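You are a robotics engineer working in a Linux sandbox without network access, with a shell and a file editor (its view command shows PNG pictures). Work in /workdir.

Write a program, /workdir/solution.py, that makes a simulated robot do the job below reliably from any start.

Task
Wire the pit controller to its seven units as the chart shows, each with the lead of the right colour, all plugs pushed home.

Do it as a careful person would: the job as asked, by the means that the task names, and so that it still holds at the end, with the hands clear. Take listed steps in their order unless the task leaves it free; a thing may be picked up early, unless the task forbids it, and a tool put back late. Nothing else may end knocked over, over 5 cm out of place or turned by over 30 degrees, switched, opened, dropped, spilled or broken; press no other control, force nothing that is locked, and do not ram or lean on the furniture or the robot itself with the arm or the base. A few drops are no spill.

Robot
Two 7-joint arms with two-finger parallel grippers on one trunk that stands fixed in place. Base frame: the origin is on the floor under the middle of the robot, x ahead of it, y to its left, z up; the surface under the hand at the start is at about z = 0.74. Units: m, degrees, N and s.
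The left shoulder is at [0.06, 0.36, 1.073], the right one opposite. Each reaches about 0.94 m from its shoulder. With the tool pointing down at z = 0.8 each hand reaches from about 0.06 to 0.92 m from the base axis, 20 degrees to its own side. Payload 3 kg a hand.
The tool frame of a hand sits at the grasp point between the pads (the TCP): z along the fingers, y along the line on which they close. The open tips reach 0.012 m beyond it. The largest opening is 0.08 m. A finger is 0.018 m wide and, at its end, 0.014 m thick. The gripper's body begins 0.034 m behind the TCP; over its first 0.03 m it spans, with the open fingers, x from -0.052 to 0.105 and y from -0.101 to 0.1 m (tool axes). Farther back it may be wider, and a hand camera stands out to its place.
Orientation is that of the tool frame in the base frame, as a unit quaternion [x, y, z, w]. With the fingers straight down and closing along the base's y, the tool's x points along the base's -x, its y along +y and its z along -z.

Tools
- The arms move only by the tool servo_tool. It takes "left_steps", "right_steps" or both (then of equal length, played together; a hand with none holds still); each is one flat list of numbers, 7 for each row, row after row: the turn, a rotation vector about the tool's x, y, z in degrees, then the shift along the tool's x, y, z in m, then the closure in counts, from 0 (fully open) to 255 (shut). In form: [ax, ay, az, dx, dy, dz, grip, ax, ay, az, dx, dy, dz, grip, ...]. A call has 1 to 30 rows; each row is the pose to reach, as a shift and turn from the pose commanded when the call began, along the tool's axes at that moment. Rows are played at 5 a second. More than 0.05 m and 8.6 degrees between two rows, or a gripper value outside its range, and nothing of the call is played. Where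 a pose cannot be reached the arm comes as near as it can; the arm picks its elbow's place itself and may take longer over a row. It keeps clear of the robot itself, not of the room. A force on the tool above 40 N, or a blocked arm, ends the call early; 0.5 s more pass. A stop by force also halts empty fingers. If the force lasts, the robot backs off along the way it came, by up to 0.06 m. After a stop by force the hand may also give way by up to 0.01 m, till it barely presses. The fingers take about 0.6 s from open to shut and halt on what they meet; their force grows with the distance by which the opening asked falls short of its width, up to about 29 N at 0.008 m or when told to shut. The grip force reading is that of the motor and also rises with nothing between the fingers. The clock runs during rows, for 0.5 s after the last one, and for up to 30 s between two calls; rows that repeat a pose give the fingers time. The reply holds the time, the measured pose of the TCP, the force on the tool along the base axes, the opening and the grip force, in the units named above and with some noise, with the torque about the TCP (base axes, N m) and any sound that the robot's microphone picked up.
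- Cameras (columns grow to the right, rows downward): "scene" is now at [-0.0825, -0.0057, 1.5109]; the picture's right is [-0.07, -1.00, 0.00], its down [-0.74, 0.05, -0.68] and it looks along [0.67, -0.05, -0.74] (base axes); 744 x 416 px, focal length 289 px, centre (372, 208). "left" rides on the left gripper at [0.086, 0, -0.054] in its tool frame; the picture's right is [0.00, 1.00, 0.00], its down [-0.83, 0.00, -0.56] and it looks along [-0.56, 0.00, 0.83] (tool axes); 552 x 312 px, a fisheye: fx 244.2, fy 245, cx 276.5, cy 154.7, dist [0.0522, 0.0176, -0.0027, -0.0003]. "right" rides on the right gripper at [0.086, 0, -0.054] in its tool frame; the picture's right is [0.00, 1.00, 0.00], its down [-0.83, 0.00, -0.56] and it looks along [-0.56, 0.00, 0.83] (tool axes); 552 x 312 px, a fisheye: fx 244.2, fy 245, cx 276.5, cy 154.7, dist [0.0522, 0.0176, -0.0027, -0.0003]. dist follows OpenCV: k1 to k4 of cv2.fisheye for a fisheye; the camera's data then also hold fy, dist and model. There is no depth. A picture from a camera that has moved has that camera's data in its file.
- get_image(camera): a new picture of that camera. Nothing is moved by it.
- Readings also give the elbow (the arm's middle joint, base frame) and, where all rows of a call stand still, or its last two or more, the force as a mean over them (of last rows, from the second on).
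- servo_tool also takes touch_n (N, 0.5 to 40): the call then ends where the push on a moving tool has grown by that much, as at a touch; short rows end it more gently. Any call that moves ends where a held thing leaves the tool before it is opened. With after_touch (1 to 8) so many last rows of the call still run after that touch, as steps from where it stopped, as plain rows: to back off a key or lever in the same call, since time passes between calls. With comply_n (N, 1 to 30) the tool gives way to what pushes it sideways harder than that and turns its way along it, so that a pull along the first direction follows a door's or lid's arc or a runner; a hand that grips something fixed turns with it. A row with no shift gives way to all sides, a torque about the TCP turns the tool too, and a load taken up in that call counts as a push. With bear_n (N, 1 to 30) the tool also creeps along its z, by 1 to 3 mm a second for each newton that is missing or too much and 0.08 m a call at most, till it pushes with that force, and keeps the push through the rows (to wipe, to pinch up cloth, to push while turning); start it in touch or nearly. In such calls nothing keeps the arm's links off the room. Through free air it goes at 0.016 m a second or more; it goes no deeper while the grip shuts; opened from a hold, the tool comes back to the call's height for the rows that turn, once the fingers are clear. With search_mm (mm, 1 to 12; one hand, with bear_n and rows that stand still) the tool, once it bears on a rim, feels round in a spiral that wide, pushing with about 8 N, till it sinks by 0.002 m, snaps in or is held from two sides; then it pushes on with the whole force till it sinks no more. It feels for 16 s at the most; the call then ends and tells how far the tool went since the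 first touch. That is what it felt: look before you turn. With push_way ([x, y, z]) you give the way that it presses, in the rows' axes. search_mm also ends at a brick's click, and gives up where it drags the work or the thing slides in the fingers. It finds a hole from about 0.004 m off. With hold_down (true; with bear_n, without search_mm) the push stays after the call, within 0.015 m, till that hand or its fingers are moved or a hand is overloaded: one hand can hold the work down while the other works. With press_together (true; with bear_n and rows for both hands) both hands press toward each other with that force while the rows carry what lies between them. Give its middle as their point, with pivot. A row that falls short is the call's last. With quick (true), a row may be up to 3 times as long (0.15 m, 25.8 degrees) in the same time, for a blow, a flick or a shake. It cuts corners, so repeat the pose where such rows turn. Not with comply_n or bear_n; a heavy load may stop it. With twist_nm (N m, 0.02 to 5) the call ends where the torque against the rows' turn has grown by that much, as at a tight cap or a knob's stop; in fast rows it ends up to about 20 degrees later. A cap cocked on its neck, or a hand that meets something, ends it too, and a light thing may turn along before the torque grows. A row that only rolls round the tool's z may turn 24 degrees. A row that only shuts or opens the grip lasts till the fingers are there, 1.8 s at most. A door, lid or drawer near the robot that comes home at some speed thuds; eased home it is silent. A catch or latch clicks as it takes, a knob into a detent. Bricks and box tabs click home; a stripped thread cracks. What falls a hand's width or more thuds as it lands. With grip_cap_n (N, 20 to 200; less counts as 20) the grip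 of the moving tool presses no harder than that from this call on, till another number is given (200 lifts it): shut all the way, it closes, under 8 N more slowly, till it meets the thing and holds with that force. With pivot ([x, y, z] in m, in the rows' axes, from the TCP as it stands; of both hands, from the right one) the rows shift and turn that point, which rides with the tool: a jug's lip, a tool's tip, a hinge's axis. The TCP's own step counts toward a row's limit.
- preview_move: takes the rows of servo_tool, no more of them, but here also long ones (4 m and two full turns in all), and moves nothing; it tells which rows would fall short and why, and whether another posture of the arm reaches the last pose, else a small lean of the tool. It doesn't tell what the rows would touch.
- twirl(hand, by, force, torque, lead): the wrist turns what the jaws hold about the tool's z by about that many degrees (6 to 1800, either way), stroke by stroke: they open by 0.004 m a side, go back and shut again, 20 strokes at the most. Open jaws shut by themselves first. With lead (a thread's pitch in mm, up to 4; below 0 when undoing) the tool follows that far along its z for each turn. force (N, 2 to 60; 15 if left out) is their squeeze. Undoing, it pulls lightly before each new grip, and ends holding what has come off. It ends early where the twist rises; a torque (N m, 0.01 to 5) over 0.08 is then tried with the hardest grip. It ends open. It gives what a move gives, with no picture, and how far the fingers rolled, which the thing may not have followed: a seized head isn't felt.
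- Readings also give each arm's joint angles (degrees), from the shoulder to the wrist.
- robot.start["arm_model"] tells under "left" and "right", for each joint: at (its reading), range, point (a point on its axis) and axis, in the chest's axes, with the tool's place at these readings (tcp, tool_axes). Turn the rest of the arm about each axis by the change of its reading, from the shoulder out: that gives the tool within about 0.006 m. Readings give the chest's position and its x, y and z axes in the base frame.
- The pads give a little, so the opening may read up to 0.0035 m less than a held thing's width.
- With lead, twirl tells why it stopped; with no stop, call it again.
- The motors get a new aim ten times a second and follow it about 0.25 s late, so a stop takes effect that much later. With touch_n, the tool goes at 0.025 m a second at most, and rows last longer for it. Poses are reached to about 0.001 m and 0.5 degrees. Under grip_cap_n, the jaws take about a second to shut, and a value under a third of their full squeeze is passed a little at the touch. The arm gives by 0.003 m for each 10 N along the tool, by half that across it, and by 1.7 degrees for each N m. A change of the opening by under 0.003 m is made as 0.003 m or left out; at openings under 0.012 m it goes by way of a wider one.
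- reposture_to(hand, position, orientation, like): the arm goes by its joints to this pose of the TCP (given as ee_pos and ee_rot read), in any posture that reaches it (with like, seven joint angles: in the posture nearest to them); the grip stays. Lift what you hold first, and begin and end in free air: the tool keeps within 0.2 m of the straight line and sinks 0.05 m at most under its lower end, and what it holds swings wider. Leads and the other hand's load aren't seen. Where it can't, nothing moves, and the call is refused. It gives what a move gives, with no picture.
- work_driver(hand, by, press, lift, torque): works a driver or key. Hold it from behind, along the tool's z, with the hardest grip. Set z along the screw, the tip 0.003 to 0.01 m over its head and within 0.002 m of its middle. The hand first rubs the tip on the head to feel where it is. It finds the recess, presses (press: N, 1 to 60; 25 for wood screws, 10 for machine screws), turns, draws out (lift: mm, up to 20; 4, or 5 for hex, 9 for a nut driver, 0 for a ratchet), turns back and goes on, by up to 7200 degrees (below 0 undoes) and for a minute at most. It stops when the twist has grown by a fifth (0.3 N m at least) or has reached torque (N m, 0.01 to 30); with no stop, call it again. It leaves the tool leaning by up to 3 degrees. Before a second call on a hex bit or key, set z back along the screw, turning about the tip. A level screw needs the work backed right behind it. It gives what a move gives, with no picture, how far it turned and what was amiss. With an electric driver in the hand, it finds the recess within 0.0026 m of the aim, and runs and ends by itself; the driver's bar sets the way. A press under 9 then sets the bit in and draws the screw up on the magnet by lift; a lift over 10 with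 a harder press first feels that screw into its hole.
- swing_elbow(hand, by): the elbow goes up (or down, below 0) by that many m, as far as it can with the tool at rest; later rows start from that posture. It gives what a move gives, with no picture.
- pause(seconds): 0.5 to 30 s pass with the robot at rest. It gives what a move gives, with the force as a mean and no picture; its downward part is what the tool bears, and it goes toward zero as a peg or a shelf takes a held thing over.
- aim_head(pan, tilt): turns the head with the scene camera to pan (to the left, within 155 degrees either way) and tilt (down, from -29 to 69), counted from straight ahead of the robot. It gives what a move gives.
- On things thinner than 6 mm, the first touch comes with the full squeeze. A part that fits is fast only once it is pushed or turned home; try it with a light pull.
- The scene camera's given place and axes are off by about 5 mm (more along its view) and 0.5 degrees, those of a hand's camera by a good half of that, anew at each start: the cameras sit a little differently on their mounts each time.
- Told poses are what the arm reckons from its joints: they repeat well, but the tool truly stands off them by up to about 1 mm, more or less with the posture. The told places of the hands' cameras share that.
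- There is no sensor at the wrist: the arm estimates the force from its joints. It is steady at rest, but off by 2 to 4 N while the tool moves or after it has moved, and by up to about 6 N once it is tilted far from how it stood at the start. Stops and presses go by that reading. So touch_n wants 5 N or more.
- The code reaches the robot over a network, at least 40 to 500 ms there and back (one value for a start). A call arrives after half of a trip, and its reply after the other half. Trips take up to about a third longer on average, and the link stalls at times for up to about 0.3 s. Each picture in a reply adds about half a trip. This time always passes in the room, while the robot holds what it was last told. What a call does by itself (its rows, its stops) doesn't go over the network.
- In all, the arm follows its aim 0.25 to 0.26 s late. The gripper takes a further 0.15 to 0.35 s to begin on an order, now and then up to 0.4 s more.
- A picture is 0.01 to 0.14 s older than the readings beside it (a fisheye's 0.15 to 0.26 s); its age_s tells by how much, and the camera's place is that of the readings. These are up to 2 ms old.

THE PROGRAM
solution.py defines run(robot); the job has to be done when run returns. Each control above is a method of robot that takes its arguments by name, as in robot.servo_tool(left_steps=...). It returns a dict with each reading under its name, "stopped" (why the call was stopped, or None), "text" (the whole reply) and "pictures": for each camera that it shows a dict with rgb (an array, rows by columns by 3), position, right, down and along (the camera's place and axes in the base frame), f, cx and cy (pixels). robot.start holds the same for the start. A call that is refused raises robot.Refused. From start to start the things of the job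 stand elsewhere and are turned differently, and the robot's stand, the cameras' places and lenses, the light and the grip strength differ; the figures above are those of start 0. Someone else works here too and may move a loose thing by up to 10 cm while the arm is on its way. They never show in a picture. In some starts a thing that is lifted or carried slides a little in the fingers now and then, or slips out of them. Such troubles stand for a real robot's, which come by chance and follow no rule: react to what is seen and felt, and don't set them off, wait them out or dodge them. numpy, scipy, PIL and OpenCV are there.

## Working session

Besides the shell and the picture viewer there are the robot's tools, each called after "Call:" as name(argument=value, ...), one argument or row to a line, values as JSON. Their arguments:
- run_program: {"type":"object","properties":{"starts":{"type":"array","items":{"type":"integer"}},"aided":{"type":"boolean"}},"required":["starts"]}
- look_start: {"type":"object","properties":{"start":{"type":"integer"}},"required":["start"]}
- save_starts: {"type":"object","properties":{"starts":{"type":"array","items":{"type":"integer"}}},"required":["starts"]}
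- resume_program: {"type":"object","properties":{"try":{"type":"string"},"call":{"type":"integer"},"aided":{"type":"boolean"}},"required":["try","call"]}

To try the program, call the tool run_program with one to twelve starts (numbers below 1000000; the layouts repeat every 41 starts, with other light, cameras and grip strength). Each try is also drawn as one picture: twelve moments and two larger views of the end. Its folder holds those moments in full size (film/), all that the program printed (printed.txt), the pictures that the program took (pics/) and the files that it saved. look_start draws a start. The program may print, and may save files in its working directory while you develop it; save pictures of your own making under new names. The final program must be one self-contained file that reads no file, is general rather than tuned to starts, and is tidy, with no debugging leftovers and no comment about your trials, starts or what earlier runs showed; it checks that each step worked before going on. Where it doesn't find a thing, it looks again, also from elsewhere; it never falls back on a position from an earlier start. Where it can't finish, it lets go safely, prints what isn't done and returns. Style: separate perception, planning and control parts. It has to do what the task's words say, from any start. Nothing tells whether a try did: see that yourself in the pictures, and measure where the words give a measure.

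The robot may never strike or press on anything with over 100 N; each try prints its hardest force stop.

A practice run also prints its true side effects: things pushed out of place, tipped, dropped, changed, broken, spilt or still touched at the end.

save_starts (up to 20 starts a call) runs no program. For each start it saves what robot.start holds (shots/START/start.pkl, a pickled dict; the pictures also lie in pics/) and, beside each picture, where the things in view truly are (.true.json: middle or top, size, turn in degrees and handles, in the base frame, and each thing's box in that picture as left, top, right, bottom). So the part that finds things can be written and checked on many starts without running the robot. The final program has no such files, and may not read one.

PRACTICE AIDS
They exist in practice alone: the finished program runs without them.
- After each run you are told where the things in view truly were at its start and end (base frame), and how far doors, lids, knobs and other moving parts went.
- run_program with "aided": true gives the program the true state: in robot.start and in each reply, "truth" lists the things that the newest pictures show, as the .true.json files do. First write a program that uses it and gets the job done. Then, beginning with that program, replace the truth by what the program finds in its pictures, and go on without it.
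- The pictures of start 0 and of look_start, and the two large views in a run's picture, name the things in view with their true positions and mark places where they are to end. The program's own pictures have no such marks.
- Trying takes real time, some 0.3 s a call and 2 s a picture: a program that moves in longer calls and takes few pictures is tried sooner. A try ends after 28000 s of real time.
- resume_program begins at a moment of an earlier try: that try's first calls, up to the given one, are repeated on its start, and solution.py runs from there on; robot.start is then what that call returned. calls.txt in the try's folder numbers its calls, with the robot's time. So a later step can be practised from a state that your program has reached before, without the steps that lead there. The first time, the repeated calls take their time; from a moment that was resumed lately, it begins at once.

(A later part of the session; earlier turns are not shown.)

```bash
cd /workdir && cat src/f_arm.py src/g_job.py
```

```text
# =============================================================================
# Control: one arm
# =============================================================================

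MAX_OPENING = 0.08
ROWS_PER_CALL = 30
UPWARD_GIVE = 0.00005       # per newton of level push on the tilted tool
TOUCH_N = 6
SNAG_N = 10


@dataclass
class Waypoint:
    """A pose of the TCP, the opening on the way there, and the longest step per row."""

    position: np.ndarray
    rotation: Rotation
    opening: float = None
    step: float = 0.045
    rest: int = 0           # rows to stand still on arrival


class Arm:
    """Drives one arm along poses given in the base frame and keeps its latest readings."""

    def __init__(self, robot, name):
        self.robot, self.name = robot, name
        self.sign = 1 if name == "left" else -1
        self.mount = np.zeros(6)
        self.opening = MAX_OPENING
        self.sounds = ""
        self.parked = False
        self._read(robot.start)
        self.home_joints = self.joints
        self._aim_here()

    def _read(self, reply):
        self.position = np.array(reply[f"{self.name}_ee_pos"], float)
        self.rotation = Rotation.from_quat(reply[f"{self.name}_ee_rot"])
        self.joints = np.array(reply[f"{self.name}_joint angles"], float)
        self.force = np.array(reply[f"{self.name}_force"], float)
        self.width = reply[f"{self.name}_gripper_width"]
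        self.stopped = reply.get("stopped")
        self.sounds += str(reply.get("heard") or "")

    @property
    def wrist_flipped(self):
        return abs(self.joints[4]) > 100 or self.joints[5] < 10

    def _aim_here(self):
        self.aim, self.aim_rotation = self.position, self.rotation

    def _steps(self, poses):
        """Poses as rows: turns and shifts from the commanded pose, in its axes."""
        back = self.aim_rotation.inv()
        rows = [[*(back * rotation).as_rotvec(degrees=True), *back.apply(position - self.aim),
                 255 * max(1 - opening / MAX_OPENING, 0)] for position, rotation, opening in poses]
        return {f"{self.name}_steps": [float(v) for row in rows for v in row]}

    def _interpolate(self, waypoints):
        position, rotation, opening = self.aim, self.aim_rotation, self.opening
        poses = []
        for point in waypoints:
            shift = point.position - position
            turn = (rotation.inv() * point.rotation).as_rotvec()
            opening = opening if point.opening is None else point.opening
            count = int(np.ceil(max(1, np.linalg.norm(shift) / point.step,
                                    np.degrees(np.linalg.norm(turn)) / 7.5)))
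            poses += [(position + shift * part, rotation * Rotation.from_rotvec(turn * part), opening)
                      for part in np.arange(1, count + 1) / count]
            poses += poses[-1:] * point.rest
            position, rotation = point.position, point.rotation
        return poses

    def _play(self, poses, **options):
        """One call of the servo; afterwards the aim is again what the robot was last told."""
        self.parked = False
        self._read(self.robot.servo_tool(**self._steps(poses), **options))
        self.aim, self.aim_rotation, self.opening = poses[-1]
        miss = np.linalg.norm(self.position - self.aim)
        twist = np.degrees((self.rotation.inv() * self.aim_rotation).magnitude())
        if self.stopped or miss > 0.0013:
            self.aim = self.position
        if self.stopped or twist > 0.6:
            self.aim_rotation = self.rotation
        return not self.stopped and miss < 0.005 and twist < 3

    def move(self, *waypoints, **options):
        """Go through the waypoints; tells whether the arm got there without a stop."""
        while True:
            poses = self._interpolate(waypoints)
            if len(poses) <= ROWS_PER_CALL:
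                return self._play(poses, **options)
            if not self._play(poses[:ROWS_PER_CALL], **options):
                return False
            waypoints = [Waypoint(*pose) for pose in poses[ROWS_PER_CALL:]]

    def shift(self, offset, opening=None, step=0.045, **options):
        return self.move(Waypoint(self.aim + offset, self.aim_rotation, opening, step), **options)

    def grip(self, opening):
        """Open or shut the fingers on the spot and wait for them."""
        self.move(Waypoint(self.aim, self.aim_rotation, opening, rest=2))

    def _bear(self, way, force, offsets, **options):
        poses = [(self.aim + offset, self.aim_rotation, self.opening) for offset in offsets]
        way = [float(v) for v in self.aim_rotation.inv().apply(way)]
        self._play(poses, bear_n=force, push_way=way, **options)
        self._aim_here()

    def feel_in(self, way, force, search_mm):
        """Bear along a level direction and feel round for a hole."""
        self._bear(way, force, np.zeros((5, 3)), search_mm=search_mm)

    def ease_over(self, way, position):
        """Bear lightly along a level direction while the hand goes across it, in line with a position."""
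        offset = position - self.aim
        self._bear(way, TOUCH_N, np.outer(np.linspace(0.2, 1, 5), offset - (offset @ way) * way))

    def press(self, way, force, wiggle=0.0):
        """Press along a level direction, aiming as much lower as the arm gives upward under that force."""
        angles = np.arange(22 if wiggle else 8) * np.pi / 4
        circle = np.outer(np.cos(angles), np.cross(UP, way)) + np.outer(np.sin(angles), UP)
        circle[-2:] = 0
        self._bear(way, force, wiggle * circle - UPWARD_GIVE * force * UP)

    def can_follow(self, poses):
        steps = self._steps([(*pose, self.opening) for pose in poses])
        return "every row is in reach" in self.robot.preview_move(**steps)["text"]

    def rise(self):
        """Go straight up to where the hand can travel; if a cord holds it, give way to the pull first."""
        for _ in range(5):
            pull = np.linalg.norm(self.force)
            if self.stopped and pull > 3 and self.force[2] < 1:
                eased = self.aim + 0.05 * self.force / pull
                self.move(Waypoint(np.r_[eased[:2], max(eased[2], TABLE_Z + 0.04)], self.aim_rotation, step=0.01),
                          touch_n=SNAG_N)
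            if self.aim[2] < TRAVEL_Z - 0.005:
                self.shift((TRAVEL_Z - self.aim[2]) * UP, touch_n=SNAG_N - 2)
            if not self.stopped:
                return

    def park(self):
        """Stand aside, hand open and high, with the arm in its usual posture."""
        if self.parked:
            return
        place, rotation = np.array([0.45, self.sign * 0.50, TABLE_Z + 0.33]), tool_rotation()
        for _ in range(3):
            self.rise()
            self.move(Waypoint(place, rotation, MAX_OPENING))
            if not self.stopped:
                break
        if abs(self.joints - self.home_joints)[[0, 2, 4]].max() > 45:
            try:
                self._read(self.robot.reposture_to(
                    hand=self.name, position=place.tolist(), orientation=rotation.as_quat().tolist(),
                    like=self.home_joints.tolist()))
                self._aim_here()
            except self.robot.Refused:
                pass
        self.parked = True

    def look(self):
        reply = self.robot.get_image(camera=self.name)
        return View(reply["pictures"][self.name], self.mount)


# =============================================================================
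# Control: looking over the bench
# =============================================================================

class JobFailed(Exception):
    pass


def find_row(robot):
    """Rough place of the controller, from the head camera."""
    pan, tilt = robot.start["head pan, tilt"]
    for turn in (None, (0, 45), (pan + 20, tilt), (pan - 20, tilt), (0, 30)):
        if turn:
            robot.aim_head(pan=turn[0], tilt=turn[1])
        row, score = locate_controller(View(robot.get_image(camera="scene")["pictures"]["scene"]))
        if score > 0.55:
            return row
    raise JobFailed("the controller was not found")


def survey(robot, arms, offset):
    """Measure the row and the cameras, read the chart and find the plugs; None if that fails."""
    row = find_row(robot)
    poses = ((0.25, 0.15, 0.32, 0, -10), (0.30, 0.09, 0.12, 0, 30), (0.22, 0.13, 0.12, -35, 15),
             (0.10, 0.13, 0.16, 0, -5), (0.06, 0.09, 0.12, 0, 30), (0.05, 0.13, 0.12, 30, 15),
             (0.06, 0.04, 0.46, 0, 20))
    views = {}
    for arm in arms:
        views[arm.name] = []
        for side, out, height, heading, tilt in poses:
            arm.move(Waypoint(row.point(arm.sign * (side + offset), out + abs(offset), TABLE_Z + height),
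                              tool_rotation(arm.sign * heading, tilt), rest=1))
            views[arm.name].append(arm.look())
        arm.park()
    overviews, unit_views, _, _, port_views, _, chart_views = zip(*views.values())
    row, _ = max((locate_controller(view, near=row) for view in port_views), key=lambda found: found[1])
    unit_sides = find_unit_sockets(unit_views, row)
    if len(unit_sides) != len(PORTS):
        return None
    row, unit_sides, mounts, errors = fit_row({name: seen[1:-1] for name, seen in views.items()}, row, unit_sides)
    if any(len(error) < 30 or np.median(abs(error)) > 1.0 for error in errors.values()):
        return None
    for arm in arms:
        arm.mount = mounts[arm.name]
        for view in views[arm.name]:
            view.set_mount(arm.mount)
    labels = [unit_label(unit_views + port_views, row, side) for side in unit_sides]
    chart = next(filter(None, (read_chart(view, row, labels) for view in chart_views)), None)
    if chart is None:
        return None
    bench = Bench(row)
    tables = [TableMap(view, row) for view in overviews]
    for port, port_side, (colour, unit) in zip(PORTS, port_sides(), chart):
        bench.sockets[colour] = (port_side, unit_sides[unit])
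        bench.names.update({port_side: f"port {port}", unit_sides[unit]: f"the unit for port {port}"})
        bench.loose[colour] = max((table.plugs(colour)[:2] for table in tables),
                                  key=lambda plugs: sum(plug.score for plug in plugs))
    return bench


# =============================================================================
# Control: moving plugs
# =============================================================================

FEEL_N = 12
PUSH_N = 24
HARD_PUSH_N = 30
PLUG_WIDTHS = (0.0125, 0.0215)      # what the fingers read on a body, lying flat or on its edge
CORD_WIDTHS = (0.0015, 0.0065)
CLOSE_LOOK, WIDE_LOOK = 0.25, 0.34  # distances of the hand camera


def on_body(arm):
    return PLUG_WIDTHS[0] < arm.width < PLUG_WIDTHS[1]


class Wirer:
    """Takes the loose plugs to their sockets, with one arm at work at a time."""

    def __init__(self, arms, bench):
        self.arms, self.bench, self.row = arms, bench, bench.row

    # ---- looking ------------------------------------------------------------

    def _call_up(self, arm):
        for other in self.arms:
            if other is not arm:
                other.park()

    def _arms_for(self, spot, goal):
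        """The arms in the order of their fitness to take a plug from a spot to a goal."""
        rotation = tool_rotation(self.row.heading, INSERT_TILT)

        def unfitness(arm):
            both = strain(arm.sign, (spot, rotation), (goal, rotation))
            if both < 1:
                return both - 0.3 * (not arm.parked) * (both < 0.85)
            return 1 + strain(arm.sign, (spot, tool_rotation()))

        return sorted(self.arms, key=unfitness)

    def _look_down(self, arm, spot, distance):
        self._call_up(arm)
        lookout = Waypoint(*lookout_pose(arm.sign, self.row, spot, distance), MAX_OPENING, rest=1)
        arm.rise()
        if not arm.move(lookout) or arm.wrist_flipped:
            arm.park()
            arm.move(lookout)
        return TableMap(arm.look(), self.row, self.bench.seated)

    def _look_over(self, side, arm=None):
        """A map of the table's whole depth round this side."""
        spot = self.row.point(side, 0.19, AXIS_Z)
        return self._look_down(arm or self._arms_for(spot, spot)[0], spot, WIDE_LOOK)

    def _search(self, colour):
        """Look along the table till all loose plugs of a lead are known, or everything has been seen."""
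        sockets = self.bench.open_sockets(colour)
        near = np.mean([self.row.side(plug.centre) for plug in self.bench.loose[colour]] or self.bench.sockets[colour])
        for side in [near, *sorted((0.45, 0.22, 0.0, -0.22, -0.45), key=lambda side: abs(side - near))]:
            if len(self.bench.loose[colour]) < len(sockets):
                self.bench.note(self._look_over(side), colour)

    def _find(self, colour, plan_step):
        """Look till the plug that `plan_step()` chooses is seen from close above; the step and the map, or None."""
        for _ in range(5):
            self._search(colour)
            expected = self.bench.loose[colour] and plan_step()
            if not expected:
                return None
            table = self._look_down(self._arms_for_step(expected)[0], expected.plug.centre, CLOSE_LOOK)
            self.bench.forget(expected.plug)
            remembered = list(self.bench.loose[colour])
            self.bench.note(table, colour)
            step = self.bench.loose[colour] and plan_step()
            if step and step.plug not in remembered and np.linalg.norm(step.plug.centre - expected.plug.centre) < 0.06:
                return step, table
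        return None

    # ---- choosing an arm and a grasp ----------------------------------------

    def _arms_for_step(self, step):
        goal = step.goal if step.socket is None else self.row.point(step.socket, BODY_LENGTH)
        return self._arms_for(step.plug.centre, goal)

    def _first_in_reach(self, arm, step, options):
        """The first pair of grasp and place that the arm can follow through, if need be from a fresh posture."""
        while options:
            self._call_up(arm)
            for grasp, place in options:
                position, rotation = grasp.pose
                route = grasp.route(self.row, place, self.bench.other_end(step.plug))
                if arm.can_follow([(np.r_[position[:2], TRAVEL_Z], rotation), grasp.pose, *route, grasp.carrying(place)]):
                    return arm, grasp, place
            if arm.parked:
                break
            arm.park()
        return None

    def _plan_insertion(self, step, table, failed, tolerance):
        place = at_socket(self.row, step.plug.colour, step.socket, 0.0)
        grasps = rank_grasps(table, step.plug, self.bench.seated, inserting_grasps(step.plug, step.socket), failed)
        by_turn = {grasp.turn: grasp for grasp in reversed(grasps) if grasp.cost < tolerance}
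        for arm in self._arms_for_step(step):
            plan = self._first_in_reach(arm, step, [
                (grasp, place) for grasp in sorted(by_turn.values(), key=lambda grasp: grasp.cost)
                if strain(arm.sign, grasp.pose, grasp.carrying(place)) < 1])
            if plan:
                return plan
        return None

    def _handy_places(self, step, table):
        """Free places, the best first, counting also how well the plug can be taken on from there."""
        rated = []
        for cost, place in free_places(self.bench, table, step)[:150]:
            pose = Grasp(place, BODY_LENGTH, 0, INSERT_TILT, 0.03, 0.002).pose
            onward = [pose] if step.socket is None else [pose, (self.row.point(step.socket, BODY_LENGTH), pose[1])]
            effort = min(strain(arm.sign, *onward) for arm in self.arms)
            if np.linalg.norm(place.centre - step.plug.centre) > 0.02 or abs(wrap(step.plug.heading - place.heading)) > 30:
                rated.append((cost + min(4 * max(effort - 0.8, 0), 1.5)
                              + 1.5 * (not hand_is_free(self.row, self.bench.seated, *pose, 0.03)), place))
        return [place for _, place in sorted(rated, key=lambda pair: pair[0])]

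    def _resting_place(self, arm, grasp, places):
        """The first place at which this arm can lay the plug down, pointing at the row as far as the wrist allows."""
        for place in places:
            if grasp.reversed:
                turned = np.sign(wrap(grasp.line.heading - self.row.heading))
                place = replace(place, heading=self.row.heading + 80 * turned)
            pose = grasp.carrying(place)
            if strain(arm.sign, pose) < 0.97 and hand_is_free(self.row, self.bench.seated, *pose, grasp.opening):
                return place
        return None

    def _plan_shift(self, step, table, failed, tolerance=np.inf):
        grasps = shifting_grasps(step.plug, table.cord(step.plug))
        grasps = [grasp for grasp in rank_grasps(table, step.plug, self.bench.seated, grasps, failed)
                  if grasp.cost < tolerance]
        if not grasps:
            return None
        arms = self._arms_for(step.plug.centre, step.goal)
        places = self._handy_places(step, self._look_over(self.row.side(step.goal), arms[0]))
        for limit, arm in itertools.product((grasps[0].cost + 1, np.inf), arms):
            options = ((grasp, self._resting_place(arm, grasp, places))
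                       for grasp in grasps if grasp.cost < limit and strain(arm.sign, grasp.pose) < 1)
            plan = self._first_in_reach(arm, step, list(itertools.islice((pair for pair in options if pair[1]), 12)))
            if plan:
                return plan
        return None

    # ---- handling a plug ----------------------------------------------------

    def _close_at(self, arm, pose, opening):
        """Come down to a pose and shut the fingers; how much higher the hand stands, or None if it was stopped."""
        self._call_up(arm)
        position, rotation = pose
        for _ in range(2):
            arm.rise()
            if arm.move(Waypoint(np.r_[position[:2], TRAVEL_Z], rotation, opening),
                        Waypoint(position + 0.045 * UP, rotation, step=0.03)):
                arm.move(Waypoint(position, rotation, step=0.005), touch_n=TOUCH_N)
            raised = arm.position[2] - position[2]
            if raised < 0.005:
                arm.grip(0.0)
                return raised
            if arm.stopped:
                break
            arm.park()
        return None

    def _let_go(self, arm, opening):
        if arm.opening == 0:
            arm.grip(max(opening, arm.width + 0.008))
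        arm.rise()

    def _carry(self, arm, *poses):
        """Move with a plug in hand, stopping at a snag; tells whether it got there, still held."""
        return arm.move(*(Waypoint(*pose) for pose in poses), touch_n=SNAG_N) and arm.width > CORD_WIDTHS[0]

    def _take_along(self, arm, plug, grasp, place, *onward):
        arm.shift(0.005 * UP)
        return self._carry(arm, *grasp.route(self.row, place, self.bench.other_end(plug)), *onward)

    def _put_down(self, arm, plug, grasp, pose):
        """Lower the held plug to the table at a pose of the hand, and let go."""
        if arm.width > CORD_WIDTHS[0]:
            arm.move(Waypoint(pose[0] + 0.001 * UP, pose[1], step=0.005), touch_n=TOUCH_N)
        self.bench.moved(plug, grasp.held_at(arm.position, arm.rotation))
        self._let_go(arm, grasp.opening)

    def _put_back(self, arm, plug, grasp):
        """Lay the held plug where it was, which slackens a snagged cord; if that can't be, right below the hand."""
        position, rotation = grasp.pose
        height = min(max(arm.aim[2], position[2] + np.linalg.norm(arm.aim - position)), CARRY_Z)
        middle = (arm.aim + position) / 2
        middle = self.row.point(self.row.side(middle), max(self.row.out(middle), 0.07), max(middle[2], height))
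        if arm.width < CORD_WIDTHS[0] or not self._carry(arm, (middle, arm.aim_rotation), (np.r_[position[:2], height], rotation)):
            position, rotation = np.r_[arm.aim[:2], position[2]], arm.aim_rotation
        self._put_down(arm, plug, grasp, (position, rotation))

    def _holds(self, arm, grasp):
        """Whether the fingers, which point at the row, are on the body of a plug of the right colour."""
        left, z = np.meshgrid(np.linspace(-0.005, 0.005, 9), np.linspace(0.001, 0.006, 5))
        back = (arm.position + (grasp.depth - BODY_LENGTH) * self.row.inward + left[..., None] * self.row.leftward
                + (z[..., None] - grasp.rise) * UP)
        side, out = np.meshgrid(self.row.side(arm.position) + np.linspace(-0.1, 0.1, 41), np.linspace(0.02, 0.08, 13))
        return on_body(arm) and held_colour(arm.look(), back, self.row.point(side, out, TABLE_Z)) == grasp.line.colour

    def _insert(self, arm, grasp, side):
        """Push the held plug home; tells whether it snapped in. If not, it is drawn back.

        A plug that is tipped in the fingers jams with its pin in the hole; moving the hand up or down levels it.
        """
        inward = self.row.inward
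        home, rotation = grasp.carrying(at_socket(self.row, "", side, 0.0))

        def still_short():
            return "snap" not in arm.sounds and on_body(arm) and (home - arm.position) @ inward > -0.003

        arm.sounds = ""
        arm.move(Waypoint(home + 0.002 * inward, rotation, step=0.004), touch_n=5)
        if on_body(arm):
            arm.feel_in(inward, FEEL_N, search_mm=6)
            arm.press(inward, PUSH_N)
        for height in (None, 0.0, -0.003, -0.006, 0.003, 0.006):
            if height is not None and still_short():
                arm.ease_over(inward, home + height * UP)
            if still_short():
                arm.press(inward, HARD_PUSH_N, wiggle=0.0015)
        if "snap" in arm.sounds:
            return True
        arm.shift(((home - arm.position) @ inward - PIN_LENGTH - 0.015) * inward, step=0.005)
        return False

    def _leave_seated(self, arm):
        """Open the fingers just enough and draw them up from between the neighbouring plugs."""
        arm.grip(max(arm.width + 0.008, 0.023))
        clear = arm.aim - 0.006 * self.row.inward + 0.03 * UP
        arm.move(Waypoint(clear, arm.aim_rotation, step=0.015),
                 Waypoint(clear - 0.02 * self.row.inward + 0.04 * UP, arm.aim_rotation), touch_n=SNAG_N)
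        arm.rise()

    def _plug_in(self, step, arm, grasp, place):
        """Take the plug to its socket and push it home; where that fails, lay it back."""
        raised = self._close_at(arm, grasp.pose, grasp.opening)
        if raised is None or not on_body(arm):
            self._let_go(arm, grasp.opening)
            return False
        on_edge = max(arm.width - BODY_WIDTH, 0.0) / 2
        held = replace(grasp, clearance=grasp.clearance + raised * (raised > 0.0012) - on_edge)
        ready = held.carrying(at_socket(self.row, "", step.socket, PIN_LENGTH + 0.008))
        if (self._take_along(arm, step.plug, grasp, place, ready, ready)
                and self._holds(arm, held) and self._insert(arm, held, step.socket)):
            self.bench.seated[step.socket] = arm.width
            self.bench.forget(step.plug)
            self._leave_seated(arm)
            return True
        self._put_back(arm, step.plug, grasp)
        return False

    def _shift(self, step, arm, grasp, place):
        """Move a plug to another place on the table; tells whether it got there."""
        widest = CORD_WIDTHS[1] if grasp.slack else PLUG_WIDTHS[1]
        if self._close_at(arm, grasp.pose, grasp.opening) is None or not CORD_WIDTHS[0] < arm.width < widest:
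            self._let_go(arm, grasp.opening)
            return False
        if not self._take_along(arm, step.plug, grasp, place):
            self._put_back(arm, step.plug, grasp)
            return False
        self._put_down(arm, step.plug, grasp, grasp.carrying(place))
        return True

    # ---- the steps of the job -----------------------------------------------

    def wire(self, colour, tries=14):
        """Get the plugs of a lead home; tells whether both are."""
        failed, shifts = [], 0
        for _ in range(tries):
            found = self.bench.open_sockets(colour) and self._find(colour, lambda: next_step(self.bench, colour))
            if not found:
                break
            step, table = found
            plan = step.socket is not None and self._plan_insertion(step, table, failed, 1.2 + shifts)
            if plan and self._plug_in(step, *plan):
                failed, shifts = [], 0
                continue
            if not plan:
                plan = self._plan_shift(step, table, failed)
                if not plan:
                    break
                shifts += self._shift(step, *plan) and step.socket is not None
            failed.append(plan[1])
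        return not self.bench.open_sockets(colour)

    def look_about(self, colour):
        """Look afresh at the plugs that lie where a lead is to be wired."""
        table = self._look_over(np.mean(self.bench.sockets[colour]))
        for other in self.bench.sockets:
            if self.bench.open_sockets(other):
                self.bench.note(table, other)

    def make_room(self, order):
        """Set aside the plugs of the later leads on which the first lead of this order would come to lie.

        A plug that is hard to take or lies under another lead stays, since moving it would tangle the two.
        """
        def step_aside(colour):
            plug = min(self.bench.loose[colour], key=lambda plug: self.bench.clearance(order[0], plug.centre))
            if self.bench.clearance(order[0], plug.centre) < IN_THE_WAY:
                return Step(plug, plug.centre, keep_clear_of=order[:order.index(colour)])
            return None

        for colour in order[1:]:
            failed = []
            for _ in range(5):
                found = self.bench.loose[colour] and step_aside(colour) and self._find(colour, lambda: step_aside(colour))
                if not found or found[1].cord(found[0].plug).covered_at < np.inf:
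                    break
                plan = self._plan_shift(*found, failed, tolerance=1.5)
                if not plan:
                    break
                if not self._shift(found[0], *plan):
                    failed.append(plan[1])

    def press_home(self, side):
        """Take hold of a seated plug and press it till it gives no more; a missing one is struck off."""
        grasp = Grasp(None, BODY_LENGTH + 0.002, 0, INSERT_TILT, max(self.bench.seated[side] + 0.008, 0.023), 0.003)
        pose = grasp.carrying(at_socket(self.row, "", side, 0.0))
        for arm in self._arms_for(pose[0], pose[0]):
            for _ in range(6):
                if strain(arm.sign, pose) > 1.05 or self._close_at(arm, pose, grasp.opening) is None:
                    arm.rise()
                    break
                before = self.row.out(arm.position)
                if arm.width < PLUG_WIDTHS[0]:
                    del self.bench.seated[side]
                else:
                    arm.press(self.row.inward, PUSH_N)
                given = before - self.row.out(arm.position)
                self._leave_seated(arm)
                if given < 0.003:
                    return


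# =============================================================================
# The job
# =============================================================================

def wire_round(wirer):
    """Try each open lead, in an order that follows what is seen; those that resist get a second turn."""
    bench, put_off = wirer.bench, []
    while waiting := [colour for colour in bench.sockets if bench.open_sockets(colour) and colour not in put_off]:
        if len(waiting + put_off) > 1:
            wirer.look_about(wiring_order(bench, waiting)[0])
        order = wiring_order(bench, waiting)
        wirer.make_room(order + put_off)
        if not wirer.wire(order[0]):
            put_off.append(order[0])
    for colour in put_off:
        wirer.wire(colour)


def wire_all(arms, bench, rounds=3):
    wirer = Wirer(arms, bench)
    for _ in range(rounds):
        wire_round(wirer)
        for side in sorted(bench.seated):
            wirer.press_home(side)
        if not any(map(bench.open_sockets, bench.sockets)):
            return


def stand_clear(arm):
    """Lay down whatever the hand still holds, and park it."""
    if CORD_WIDTHS[0] < arm.width < PLUG_WIDTHS[1] and arm.opening == 0:
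        arm.shift((TABLE_Z + 0.02 - arm.aim[2]) * UP, step=0.005, touch_n=TOUCH_N)
        arm.grip(arm.width + 0.008)
    arm.park()


def run(robot):
    arms = [Arm(robot, "left"), Arm(robot, "right")]
    bench = None
    try:
        for arm in arms:
            arm.park()
        bench = next(filter(None, (survey(robot, arms, offset) for offset in (0.0, 0.02, -0.02))), None)
        if bench is None:
            raise JobFailed("the sockets or the chart could not be made out")
        wire_all(arms, bench)
    except (JobFailed, robot.Refused) as error:
        print(f"Stopped: {error}")
    for arm in arms:
        stand_clear(arm)
    if bench is None:
        print("Not done: no lead is wired.")
        return
    missing = [f"{colour} plug in {bench.names[side]}" for colour in bench.sockets for side in bench.open_sockets(colour)]
    print("Not done: " + ", ".join(missing) + "." if missing else "All plugs are home.")
```

```bash
cd /workdir && cat src/d_plugs.py src/dbg.py ed.py trs.sh tr.sh hv.py t8.py calls.py
```

```text
# =============================================================================
# Perception: leads on the table
# =============================================================================

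@dataclass(eq=False)
class Plug:
    """A loose plug: the middle of its body and the heading of its pin."""

    colour: str
    centre: np.ndarray
    heading: float
    score: float = 1.0

    def point(self, ahead=0.0, left=0.0):
        ahead, left = (np.asarray(v, float)[..., None] for v in (ahead, left))
        return self.centre + ahead * direction(self.heading) + left * direction(self.heading + 90)


@dataclass
class Cord:
    """The stretch of cord behind a plug, as points in even steps from the boot on."""

    STEP = 0.004
    points: np.ndarray
    covered_at: float       # how far behind the plug's front another lead first lies on it

    def lines(self, colour):
        """Depths along the cord, each with the plug that would lie straight ahead of that point."""
        for index in range(2, len(self.points) - 2, 3):
            depth, ahead = PLUG_OUT + index * self.STEP, self.points[index - 2] - self.points[index + 2]
            heading = np.degrees(np.arctan2(ahead[1], ahead[0]))
            centre = self.points[index] + (depth - BODY_LENGTH / 2) * direction(heading)
            yield depth, Plug(colour, np.r_[centre[:2], AXIS_Z], heading)


def box_corners(half_length, half_width):
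    return np.array(list(itertools.product((-half_length, half_length), *[(-half_width, half_width)] * 2)))


def relative_to_ground(rgb, valid):
    """A picture of the table divided by the colour and the local brightness of its bare top."""
    cast = np.median(rgb[::4, ::4][valid[::4, ::4]], axis=0) if valid[::4, ::4].any() else np.ones(3)
    balanced = cv2.GaussianBlur(rgb, (0, 0), 0.6) / np.maximum(cast, 1.0).astype(np.float32)
    small = balanced[::3, ::3]
    plain = valid[::3, ::3] & (np.ptp(small, axis=-1) < 0.2 * grey(small))
    no_vote = 255 * (np.indices(plain.shape).sum(axis=0) % 2)
    level = cv2.medianBlur(np.where(plain, np.clip(128 * grey(small), 0, 255), no_vote).astype(np.uint8), 27)
    level = cv2.resize(cv2.blur(level.astype(np.float32), (5, 5)), valid.shape[::-1]) / 128
    return balanced / np.maximum(level, 0.1)[..., None]


class TableMap:
    """A hand camera's picture redrawn from straight above, split into the leads' colours."""

    STEP = 0.001
    HALF_WIDTH = 0.58

    def __init__(self, view, row, seated_sides=()):
        self.view, self.row = view, row
        side, out = np.meshgrid(np.arange(self.HALF_WIDTH, -self.HALF_WIDTH, -self.STEP),
                                np.arange(0.0, TABLE_DEPTH, self.STEP))
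        points = row.point(side, out, AXIS_Z)
        rays = points - view.origin
        self.range = np.linalg.norm(rays, axis=-1)
        ground_out = row.out(view.origin + rays * (view.origin[2] - TABLE_Z) / (view.origin[2] - AXIS_Z))
        self.valid = (view.sees(points) & (ground_out > 0.003) & (ground_out < TABLE_DEPTH - 0.006)
                      & (rays @ view.axes[1] < FINGER_FREE_SLOPE * (rays @ view.axes[2]))
                      & (-rays[..., 2] > 0.5 * self.range))
        for seated in seated_sides:
            corners = box_corners(0.021, 0.011)
            self.valid &= self._outline(row.point(seated + corners[:, 1], 0.02 + corners[:, 0],
                                                  SOCKET_Z + corners[:, 2]), self.valid.shape) == 0
        self.rgb = view.sample(points)
        self.relative = relative_to_ground(self.rgb, self.valid)
        self.shares = {colour: (share * self.valid).astype(np.float32)
                       for colour, share in colour_shares(self.relative).items()}
        self.bare = (self.valid * np.clip(1 - sum(self.shares.values()), 0, 1)).astype(np.float32)
        disc = cv2.getStructuringElement(cv2.MORPH_ELLIPSE, (13, 13))
        self.bodies = {colour: cv2.morphologyEx(share, cv2.MORPH_OPEN, disc)
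                       for colour, share in self.shares.items()}

    def pixels(self, points):
        """Column and row in the map at which the camera shows these points."""
        rays = np.asarray(points) - self.view.origin
        flat = self.view.origin + rays * (AXIS_Z - self.view.origin[2]) / rays[..., 2:]
        return np.stack([self.HALF_WIDTH - self.row.side(flat), self.row.out(flat)], axis=-1) / self.STEP

    def place(self, column, line):
        return self.row.point(self.HALF_WIDTH - column * self.STEP, line * self.STEP, AXIS_Z)

    def read(self, image, points):
        """Values of a map image at points; nothing outside the map."""
        return map_coordinates(image, np.moveaxis(self.pixels(points)[..., ::-1], -1, 0), order=1)

    def shows(self, spot):
        """Whether a plug at this spot would be wholly in the map."""
        around = Plug("", spot, self.row.heading).point(*np.meshgrid((-0.025, 0.012), (-0.02, 0.02)))
        return self.read(self.valid.astype(np.float32), around).min() > 0.5

    def _outline(self, points, shape, corner=(0, 0)):
        hull = cv2.convexHull(np.round((self.pixels(points) - corner) * 16).astype(np.int32))
        return cv2.fillConvexPoly(np.zeros(shape, np.uint8), hull, 255, cv2.LINE_AA, shift=4)

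    def _box(self, plug, front, back, half_width, shape, corner=(0, 0), top_only=False):
        """Mask of a square bar along the plug's axis as the camera would show it."""
        bar = box_corners((front - back) / 2, half_width) + ((front + back) / 2, 0, 0)
        heights = abs(bar[:, 2:]) if top_only else bar[:, 2:]
        return self._outline(plug.point(bar[:, 0], bar[:, 1]) + heights * UP, shape, corner) / np.float32(255)

    def _templates(self, plug, radius):
        """Weights on a plug's body and boot (a white one stands out only on top), and on the gaps beside the boot."""
        window = dict(shape=(2 * radius + 1,) * 2, corner=np.round(self.pixels(plug.centre)) - radius)
        half, top_only = BODY_LENGTH / 2 - 0.0005, plug.colour == "white"
        mask = np.maximum(self._box(plug, half, -half, BODY_WIDTH / 2 - 0.0005, top_only=top_only, **window),
                          self._box(plug, -half, -half - BOOT_LENGTH - 0.002, 0.003, top_only=top_only, **window))
        gaps = self._box(plug, -half, -half - BOOT_LENGTH, 0.009, **window) * (1 - cv2.dilate(mask, np.ones((7, 7))))
        return cv2.GaussianBlur(mask, (0, 0), 1.3) / mask.sum(), gaps / gaps.sum()

    def _cord_trail(self, plug):
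        """How well a cord of the plug's colour leads away behind it (0 to 1)."""
        length = np.arange(0.02, 0.06, 0.002)
        slope, bend = np.meshgrid(np.linspace(-0.5, 0.5, 17), np.linspace(-20, 20, 13))
        angle = slope[..., None] + bend[..., None] * np.arange(0.0, 0.06, 0.002)
        back, left = (0.002 * np.cumsum(f(angle), axis=-1)[..., -len(length):] for f in (np.cos, np.sin))
        trail = plug.point(-BODY_LENGTH / 2 - BOOT_LENGTH - back, left) - 0.004 * UP
        return np.minimum(1.5 * self.read(self.shares[plug.colour], trail), 1).mean(axis=-1).max()

    def _fit(self, colour, evidence, column, line, radius=44, play=10):
        """The plug that best covers the patch of its colour at this pixel and has a cord behind it."""
        windows = [cv2.getRectSubPix(image, (2 * (radius + play) + 1,) * 2, (float(column), float(line)))
                   for image in (evidence, -0.6 * self.bodies[colour])]

        def attempt(heading):
            templates = self._templates(Plug(colour, self.place(column, line), heading), radius)
            match = sum(cv2.matchTemplate(*pair, cv2.TM_CCORR) for pair in zip(windows, templates))
            places = np.indices(match.shape)
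            at_peak = np.linalg.norm(places.T - np.unravel_index(match.argmax(), match.shape), axis=-1).T < 5
            near_best = np.maximum(match - (match.max() - 0.02), 0) * at_peak
            down, right = (places * near_best).sum(axis=(1, 2)) / near_best.sum() - play
            return Plug(colour, self.place(column + right, line + down), heading, match.max())

        def refine(heading):
            fits = [attempt(heading + turn) for turn in range(-18, 19, 3)]
            scores = np.array([fit.score for fit in fits])
            weights = np.maximum(scores - (scores.max() - 0.015), 0)
            return attempt(wrap(np.average([fit.heading for fit in fits], weights=weights)))

        def merit(fit):
            return fit.score + 0.5 * self._cord_trail(fit)

        rough = [attempt(heading) for heading in range(-180, 180, 15)]
        snug, corded = (max(rough, key=key).heading for key in (lambda fit: fit.score, merit))
        return max(map(refine, {snug, wrap(snug + 180), corded}), key=merit)

    def plugs(self, colour):
        """The loose plugs of a colour that the picture shows, the clearest first."""
        hidden = self.valid - self.bare - self.shares[colour]
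        other_bodies = sum(self.bodies[other] for other in COLOURS if other != colour)
        evidence = (self.shares[colour] - self.bare + 0.3 * hidden - 1.3 * other_bodies).astype(np.float32)
        blobs = cv2.GaussianBlur(self.shares[colour], (0, 0), 5.0)
        blobs[cv2.blur(self.shares[colour], (51, 51)) > 0.55] = 0
        found = []
        for _ in range(5):
            _, strength, _, (column, line) = cv2.minMaxLoc(blobs)
            if strength < 0.4:
                break
            plug = self._fit(colour, evidence, column, line)
            cv2.circle(blobs, (column, line), 14, 0, -1)
            if plug.score > 0.35:
                found.append(plug)
                body = self._box(plug, 0.017, -0.022, 0.008, blobs.shape) > 0
                blobs[body], evidence[body] = 0, -1
        return sorted(found, key=lambda plug: -plug.score)

    def cord(self, plug, steps=40, kept=120):
        """Follow a plug's cord along its colour, and under other leads, as far as it shows."""
        own = np.minimum(1.5 * self.shares[plug.colour], 1)
        others = self.valid - self.bare - self.shares[plug.colour]
        evidence = own + 0.3 * others - 0.3
        turns = np.array([-16, -9, -4, 0, 4, 9, 16])
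        ways = (plug.point(BODY_LENGTH / 2 - PLUG_OUT) - 0.004 * UP)[None, None]
        headings, sums = np.array([plug.heading + 180.0]), np.zeros((1, 1))
        for _ in range(steps):
            way, turn = np.indices((len(ways), len(turns))).reshape(2, -1)
            headings = headings[way] + turns[turn]
            tips = ways[way, -1] + Cord.STEP * direction(headings)
            gains = sums[way, -1] + self.read(evidence, tips) - 0.001 * turns[turn] ** 2
            best = np.argsort(-gains)[:kept]
            headings = headings[best]
            ways = np.concatenate([ways[way[best]], tips[best, None]], axis=1)
            sums = np.column_stack([sums[way[best]], gains[best]])
        points = ways[0, :sums[0].argmax() + 1]
        covered = np.flatnonzero((self.read(others, points) > 0.6) & (self.read(own, points) < 0.4))
        return Cord(points, PLUG_OUT + Cord.STEP * covered.min() if len(covered) else np.inf)

    def surroundings(self, plug):
        """What else lies on the table round a plug and its cord: (any thing, other plugs, cords across them)."""
        shape, half = self.valid.shape, BODY_LENGTH / 2
        body = self._box(plug, half + 0.003, -half - 0.003, BODY_WIDTH / 2 + 0.003, shape) > 0
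        pin = self._box(plug, half + PIN_LENGTH + 0.003, half, 0.007, shape) > 0
        line = np.vstack([plug.point(half + PIN_LENGTH), self.cord(plug).points])
        line = np.round(self.pixels(line)).astype(np.int32)
        axis, own = (cv2.polylines(np.zeros(shape, np.uint8), [line], False, 1, width) for width in (6, 16))
        things = np.zeros(shape, np.float32)
        for colour, share in self.shares.items():
            if colour == plug.colour:
                share = share * ~body * (1 - own)
            if colour in ("black", "white"):
                share = cv2.morphologyEx(share * ~pin, cv2.MORPH_OPEN, np.ones((3, 3)))
            things += share
        things = (things > 0.5).astype(np.uint8)
        bodies = cv2.dilate((sum(self.bodies.values()) > 0.5) * things, np.ones((5, 5)))
        near_crossing = cv2.distanceTransform(1 - things * axis, cv2.DIST_L2, 3) < 22
        return [layer.astype(np.float32) for layer in (things, bodies, things * near_crossing)]


def held_colour(view, points, table):
    """Colour of the plug at these points, judged against the bare table at the points `table`."""
    ground = np.median(view.sample(table).reshape(-1, 3), axis=0)
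    relative = np.median(view.sample(points), axis=(0, 1), keepdims=True) / np.maximum(ground, 1.0)
    level = grey(relative).item()
    shares = colour_shares(relative / max(level, 0.05))
    tint = max(TINTS, key=lambda colour: shares[colour].item())
    if shares[tint].item() > 0.5:
        return tint
    return "black" if level < 0.4 else "white"




import pickle as _pickle, time as _time, functools as _ft, traceback as _tb
_TR=open('trace.txt','w')
def _fmt(v):
    if isinstance(v,Plug): return f'{v.colour}(s{_ROW[0].side(v.centre):.3f} o{_ROW[0].out(v.centre):.3f} h{v.heading:.0f} q{v.score:.2f})' if _ROW else 'plug'
    if isinstance(v,Grasp): return f'G(d{v.depth*1000:.0f} turn{v.turn:.0f} tilt{v.tilt:.0f} w{v.opening*1000:.0f} z{v.clearance*1000:.0f} c{v.cost:.2f})'
    if isinstance(v,Cord): return '.'
    if isinstance(v,Step): return f'{_fmt(v.plug)}>'+(f'S{v.socket:.3f}' if v.socket is not None else 'aside' if v.keep_clear_of else _fmt(v.goal))
    if isinstance(v,Arm): return v.name
    if isinstance(v,(TableMap,Waypoint,Rotation,View,Bench)) or callable(v): return '.'
    if isinstance(v,np.ndarray) and v.shape==(3,) and _ROW: return f'[s{_ROW[0].side(v):.3f} o{_ROW[0].out(v):.3f} z{v[2]:.3f}]'
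    if isinstance(v,np.ndarray): return '.'
    if isinstance(v,list) and v and isinstance(v[0],Grasp): return f'failed{len(v)}'
    if isinstance(v,(list,tuple)): return '('+' '.join(_fmt(x) for x in v[:7] if _fmt(x)!='.')+')'
    if isinstance(v,(float,np.floating)): return f'{v:.4f}'
    return str(v)[:60]
_ROW=[]
def _trace(owner,name):
    f=getattr(owner,name) if owner else globals()[name]
    @_ft.wraps(f)
    def g(*a,**k):
        n=len(REC.log)
        if owner is Wirer and not _ROW: _ROW.append(a[0].row)
        r=f(*a,**k)
        arm=next((x for x in a if isinstance(x,Arm)),None)
        ex=f' | w{arm.width*1000:.1f} {_fmt(arm.position)} {arm.sounds[-30:]} {str(arm.stopped)[:50] if arm.stopped else ""}' if arm else ''
        print(f'{n}-{len(REC.log)-1} t{REC.t:.0f} {name}',' '.join(_fmt(x) for x in a[1 if owner else 0:] if _fmt(x)!='.'),'->',_fmt(r),ex,file=_TR,flush=True)
        return r
    if owner: setattr(owner,name,g)
    else: globals()[name]=g
for _n in [n for n in vars(Wirer) if not n.startswith('__') and n not in ('_call_up','_arms_for','_arms_for_step','_resting_place','_handy_places','_first_in_reach','_look_down','_look_over','_search','_leave_seated','_let_go','_take_along')]: _trace(Wirer,_n)
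for _n in ('wiring_order','survey'): _trace(None,_n)
class _Recorder:
    def __init__(self, robot):
        self._r=robot; self.start=robot.start; self.Refused=robot.Refused; self.log=[('start',{},robot.start)]; self.t=0
    def __getattr__(self,name):
        f=getattr(self._r,name)
        def call(**kw):
            try: r=f(**kw)
            except Exception as e:
                print('REFUSED',name,e,file=_TR,flush=True); raise
            self.t=r.get('time_s',self.t); self.log.append((name,kw,r)); return r
        return call
_run=run
def run(robot):
    global REC
    REC=rec=_Recorder(robot)
    try: _run(rec)
    finally:
        _pickle.dump(rec.log,open('log.pkl','wb'))
        if _ROW: _pickle.dump(((_ROW[0].x,_ROW[0].y,_ROW[0].heading),{a.name:a.mount for a in _ARMS}),open('cal.pkl','wb'))
_ARMS=[]
_ai=Arm.__init__
def _ai2(self,*a): _ai(self,*a); _ARMS.append(self)
Arm.__init__=_ai2
def sub(path,old,new,cnt=1):
    s=open(path).read(); assert s.count(old)>=1,(path,old[:70]); open(path,'w').write(s.replace(old,new,cnt))
def between(path,a,b,new):
    s=open(path).read(); i=s.index(a); j=s.index(b,i+1) if b else len(s); open(path,'w').write(s[:i]+new+s[j:])
A,B,C,D,E,F,G=['src/'+n for n in ('a_common.py','b_row.py','c_chart.py','d_plugs.py','e_plan.py','f_arm.py','g_job.py')]
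#!/bin/bash
# only the irregular operations
./tr.sh $1 | grep -v -E "^(\[[0-9]+ ok\] )?[0-9]+ [a-z]+\([^)]*\)>(aside|\[[^]]*\]) shif [lr] d(6|13|20|26) [^!]*to \S+ \S+$" | sed -E 's/ z\.747\]/]/; s/ q\.[0-9]+\)/)/; s/ z[0-9] c/ c/' | cut -c1-170 | head -${2:-30}
#!/bin/bash
# tr.sh RUN [all]: short trace, one line per operation
python3 - "$@" <<'P'
import sys,re
L=open(f'/workdir/runs/{sys.argv[1]}/trace.txt').read().split('\n'); cur=''; out=[]; order=''
def sh(s): return re.sub(r'(?<![0-9])0\.([0-9])',r'.\1',s).replace('turn0 ','').replace('tilt30 ','').replace('tilt0','V').replace('stopped in row','STOP')
for l in L:
    m=re.match(r'(\d+)-(\d+) t(\d+) (\w+) (.*?)-> (.*)',l)
    if not m:
        if l: out.append((1,l[:150]))
        continue
    a,b,t,n,args,res=m.groups(); r=res.split('|')[0].strip(); ex=res.split('|')[1] if '|' in res else ''
    ex=re.sub(r'stopped in row.*','STOP',ex).replace('snap','').strip()
    if n=='wiring_order':
        if not order.endswith(r[1:]): out.append((1,r))
        order=r
    elif n=='_find':
        if cur: out.append((1,cur))
        cur=f'{a} {r.strip("()")}' if r!='None' else f'{a} {args} notfound'; bad=r=='None'
    elif n=='_close_at' and r=='None': cur+=f' close!{ex}'; bad=1
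    elif n=='_close_at' and not (12.5<float(ex.split()[0][1:])<15.5): cur+=' '+ex.split()[0]
    elif n in('_carry','_holds','_insert') and r=='False': cur+=f' {n}!{ex}'; bad=1
    elif n=='_plan_shift' and r=='None': cur+=' noplan'; bad=1
    elif n in('_plug_in','_shift'):
        g=re.search(r'G\((.*?)\)',args)[1]; g=re.sub(r' w\d+','',g)
        cur+=f' {n[1:5]} {re.search("left|right",args)[0][0]} {g}'+(' to '+re.findall(r'\((s\S+ o\S+)',args)[-1] if n=='_shift' else '')+('' if r=='True' else ' FAIL')
        out.append((bad or r!='True' or n=='_shift',cur)); cur=''
    elif n=='press_home':
        if cur.strip(): out.append((1,f'{a} press {args}{cur}'))
        cur=''
    elif n=='wire' and r=='False': out.append((1,cur+f' == {args} failed')); cur=''
ok=0
for bad,s in out:
    if bad or len(sys.argv)>2: print((f'[{ok} ok] ' if ok else '')+sh(s)); ok=0
    else: ok+=1
print(f'[{ok} ok]')
P
"""hv.py RUN [calls|hover|gun] : montage of hand pictures by call index"""
import pickle,cv2,numpy as np,sys
d=sys.argv[1]; log=pickle.load(open(f'runs/{d}/log.pkl','rb'))
P=[(i,c,p,r) for i,(n,kw,r) in enumerate(log) if n=='get_image' for c,p in r['pictures'].items() if c!='scene']
mode=sys.argv[2]
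if mode=='hover': P=[x for x in P if x[0]>33 and x[2]['position'][2]>0.85]
elif mode=='gun': P=[x for x in P if x[0]>33 and x[2]['position'][2]<0.85]
else: P=[min(P,key=lambda x:abs(x[0]-k)) for k in eval(mode)]
if len(sys.argv)>3: P=eval('P['+sys.argv[3]+']')
ims=[]
for i,c,p,r in P:
    im=p['rgb'][::-1,::-1]
    im=(im[20:170,186:366] if mode=='gun' else im[40:,46:506] if mode=='hover' else im).copy()
    cv2.putText(im,f'{i}{c[0]}',(3,13),0,.5,(255,0,0),1); ims.append(im)
cols=8 if mode=='gun' else 3 if mode=='hover' or len(ims)>4 else 2
while len(ims)%cols: ims.append(ims[0]*0)
cv2.imwrite('v/m0.png',np.vstack([np.hstack(ims[j:j+cols]) for j in range(0,len(ims),cols)])[...,::-1])
"""t8.py RUN:call ... draws traces"""
import pickle,sys,glob,time
for f in sorted(glob.glob('src/[a-d]_*.py')): exec(open(f).read())
ims=[]
for a in sys.argv[1:]:
    d,k=a.split(':'); k=int(k)
    log=pickle.load(open(f'runs/{d}/log.pkl','rb')); rw,m=pickle.load(open(f'runs/{d}/cal.pkl','rb')); row=Row(*rw)
    i,c,p=min([(i,c,p) for i,(n,kw,r) in enumerate(log) if n=='get_image' for c,p in r['pictures'].items()],key=lambda x:abs(x[0]-k))
    v=View(p,m[c]); T=TableMap(v,row); im=np.clip(T.rgb,0,255).astype(np.uint8).copy()
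    for col in COLOURS:
        for pl in T.plugs(col)[:2]:
            if pl.score<0.5: continue
            t=time.time(); cd=T.cord(pl); dt=time.time()-t
            px=T.pixels(cd.points)
            for q in px[::2]: cv2.circle(im,tuple(int(round(x)) for x in q),1,(0,255,255),-1)
            cv2.circle(im,tuple(int(x) for x in T.pixels(pl.centre)),3,(255,0,255),-1)
            if np.isfinite(cd.covered_at): cv2.circle(im,tuple(int(x) for x in px[round((cd.covered_at-PLUG_OUT)/cd.STEP)]),7,(255,128,0),2)
    cx=int(np.clip(T.pixels(np.r_[v.origin[:2],AXIS_Z])[0],260,900)); im=im[:,cx-260:cx+260].copy()
    cv2.putText(im,f'{d[4:]}:{i}',(3,13),0,.5,(255,0,0),1); ims.append(im)
print(dt)
while len(ims)%3: ims.append(ims[0]*0)
cv2.imwrite('v/m0.png',np.vstack([np.hstack(ims[j:j+3]) for j in range(0,len(ims),3)])[...,::-1])
import pickle,numpy as np,sys
from scipy.spatial.transform import Rotation as R
d=sys.argv[1]; log=pickle.load(open(f'runs/{d}/log.pkl','rb')); (x,y,h),_=pickle.load(open(f'runs/{d}/cal.pkl','rb'))
for i in eval(sys.argv[2]):
    n,kw,r=log[i]
    if n!='servo_tool': print(i,n,r['text'][:150] if n=='preview_move' else ''); continue
    a='left' if 'left_steps' in kw else 'right'; st=np.reshape(kw[a+'_steps'],(-1,7)); p=r[a+'_ee_pos']
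    e=R.from_quat(r[a+'_ee_rot']).as_euler('ZYX',degrees=True); z=R.from_quat(r[a+'_ee_rot']).apply([0,0,1])
    print(i,a[0],f"t{r['time_s']:.0f} n{len(st)} g{st[-1,6]:.0f}",*[f'{k[:5]}' for k in kw if 'steps' not in k],f"s{p[1]-y:.4f} o{x-p[0]:.4f} z{p[2]:.4f} w{r[a+'_gripper_width']*1000:.1f} gf{r[a+'_grip_force']} F{r[a+'_force']}",r.get('heard',''),(r['stopped'] or '').split('):')[-1][:60],*[v for k,v in r.items() if 'went' in k])
```

```bash
cd /workdir && ./tr.sh 012_start55 all | cut -c1-190 | head -50
```

```text
(black red green purple white blue yellow)
36 blue(s.224 o.042 h-1 q.79)>aside shif l d13 z4 c.22 to s.225 o.180
49 blue(s.279 o.049 h-19 q.76)>aside shif l d13 z4 c.31 to s.312 o.195
62 blue(s.188 o.167 h-20 q.74)>aside shif l d13 V z4 c.11 to s.187 o.240
75 yellow(s.382 o.055 h-9 q.87)>aside shif l d20 V z4 c.08 to s.387 o.135
88 black(s.069 o.081 h19 q.65)>S.072 plug l d26 z2 c.00
103 black(s.123 o.099 h8 q.77)>S.385 plug l d26 z2 c.00
120 red(s-.100 o.115 h27 q.78)>[s.132 o.130 z.747] shif l d13 V z4 c.15 to s.125 o.150
133 red(s-.169 o.077 h-21 q.85)>S.036 shif r d13 V z4 c.12 to s-.088 o.120
148 red(s-.088 o.119 h-5 q.87)>S.036 plug r d26 z2 c.00
163 red(s.157 o.137 h7 q.83)>S.285 plug l d26 z4 c.28
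(white green purple blue yellow)
181 purple(s-.309 o.070 h-21 q.78)>aside shif r d13 V z4 c.12 to s-.313 o.195
196 purple  notfound
198 white(s-.042 o.080 h10 q.74)>[s-.172 o.130 z.747] shif r d13 V z4 c.14 to s-.175 o.135
211 white(s.023 o.056 h5 q.71)>S-.072 w2.7 shif r d70 V z1 c1.43 to s-.025 o.135
224 white(s-.017 o.127 h-2 q.59)>S-.072 plug r d26 z2 c.00
242 white(s-.153 o.142 h-19 q.53)>S-.405 plug r d26 z4 c.27
261 green(s-.059 o.256 h-121 q.94)>S.000 shif l d26 turn15 V z4 c1.02 to s-.013 o.135
288 green(s-.086 o.229 h-95 q.69)>S-.255 plug r d26 z2 c.00
306 green(s-.054 o.028 h-92 q.70)>S.000 w3.8 _carry!w3.8 [s.028 o.098 z.775]  STOP shif r d130 turn15 V z1 c4.89 to s-.025 o.135 FAIL
322 green(s-.037 o.011 h-80 q.61)>S.000 w4.6 _carry!w4.6 [s.029 o.103 z.772]  STOP shif l d130 V z1 c8.40 to s-.013 o.150 FAIL
340 green(s-.040 o.012 h-80 q.63)>S.000 w3.0 _carry!w3.0 [s.036 o.128 z.789]  STOP shif l d130 turn30 V z1 c13.17 to s-.025 o.135 FAIL
356 green(s-.008 o.014 h-54 q.64)>S.000 w.0 shif l d118 turn15 V z1 c18.54 to s-.000 o.150 FAIL
368 green(s-.009 o.013 h-54 q.62)>S.000 w.0 shif l d106 turn30 V z1 c22.80 to s-.000 o.150 FAIL
378 green(s-.010 o.013 h-56 q.65)>S.000 w3.0 _carry!w3.0 [s.034 o.109 z.780]  STOP shif l d106 turn15 V z1 c34.87 to s-.000 o.150 FAIL
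392 green(s-.004 o.020 h-72 q.75)>S.000 w.0 shif l d130 V z1 c27.89 to s-.000 o.150 FAIL
404 green(s-.005 o.020 h-73 q.75)>S.000 w.0 shif l d130 V z1 c30.34 to s-.000 o.150 FAIL
414 green(s-.005 o.020 h-73 q.75)>S.000 w.0 shif l d106 V z1 c37.65 to s-.000 o.150 FAIL
424 green(s-.006 o.019 h-69 q.75)>S.000 noplan == green  failed
428 purple(s-.311 o.194 h-4 q.77)>[s-.080 o.194 z.747] shif l d26 V z4 c.10 to s-.075 o.195
441 purple(s-.332 o.172 h-46 q.75)>S-.180 plug r d26 z2 c.00
457 purple(s-.074 o.183 h69 q.70)>S-.036 plug r d26 z2 c.00
475 blue(s.189 o.240 h-2 q.73)>[s.031 o.210 z.747] shif r d13 V z4 c.02 to s.025 o.210
488 blue(s.298 o.202 h52 q.70)>[s.087 o.202 z.747] shif l d13 V z4 c.27 to s.087 o.195
503 blue(s.023 o.213 h-28 q.72)>[s-.193 o.210 z.747] shif l d13 V z4 c.15 to s-.188 o.210
516 blue(s.077 o.187 h47 q.72)>S-.108 plug r d26 z2 c.00
532 blue(s-.193 o.199 h-78 q.73)>S-.330 plug r d26 z2 c.00
552 yellow(s.376 o.121 h-15 q.85)>[s.154 o.130 z.747] shif l d13 V z4 c.09 to s.150 o.180
566 yellow(s.407 o.069 h32 q.81)>S.190 w3.0 shif l d58 V z1 c1.44 to s.312 o.165
579 yellow(s.151 o.175 h-36 q.84)>S.108 plug l d26 z2 c.00
596 yellow(s.313 o.153 h59 q.78)>S.190 plug l d26 z2 c.00
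611 green(s-.007 o.019 h-69 q.77)>S.000 w.0 shif l d118 V z1 c3.19 to s-.000 o.150 FAIL
621 green(s-.008 o.019 h-70 q.78)>S.000 w.0 shif l d118 V z1 c6.02 to s-.000 o.150 FAIL
631 green(s-.007 o.019 h-69 q.78)>S.000 w.0 shif l d130 turn15 V z1 c7.22 to s-.000 o.150 FAIL
641 green(s-.007 o.019 h-69 q.77)>S.000 w.0 shif l d118 turn-15 V z1 c9.45 to s-.000 o.150 FAIL
651 green(s-.007 o.018 h-68 q.76)>S.000 w.0 shif l d130 V z1 c12.00 to s-.000 o.150 FAIL
661 green(s-.007 o.018 h-68 q.77)>S.000 w.0 shif l d118 turn-15 V z1 c15.87 to s-.000 o.150 FAIL
671 green(s-.008 o.018 h-68 q.77)>S.000 w.0 shif l d130 V z1 c16.27 to s-.000 o.150 FAIL
681 green(s-.008 o.018 h-68 q.78)>S.000 w.0 shif l d118 V z1 c23.97 to s-.000 o.150 FAIL
```

```bash
cd /workdir && python3 hv.py 012_start55 "[86,118,131,161,177,259,272,286,304]"
```

```text
(no output)
```

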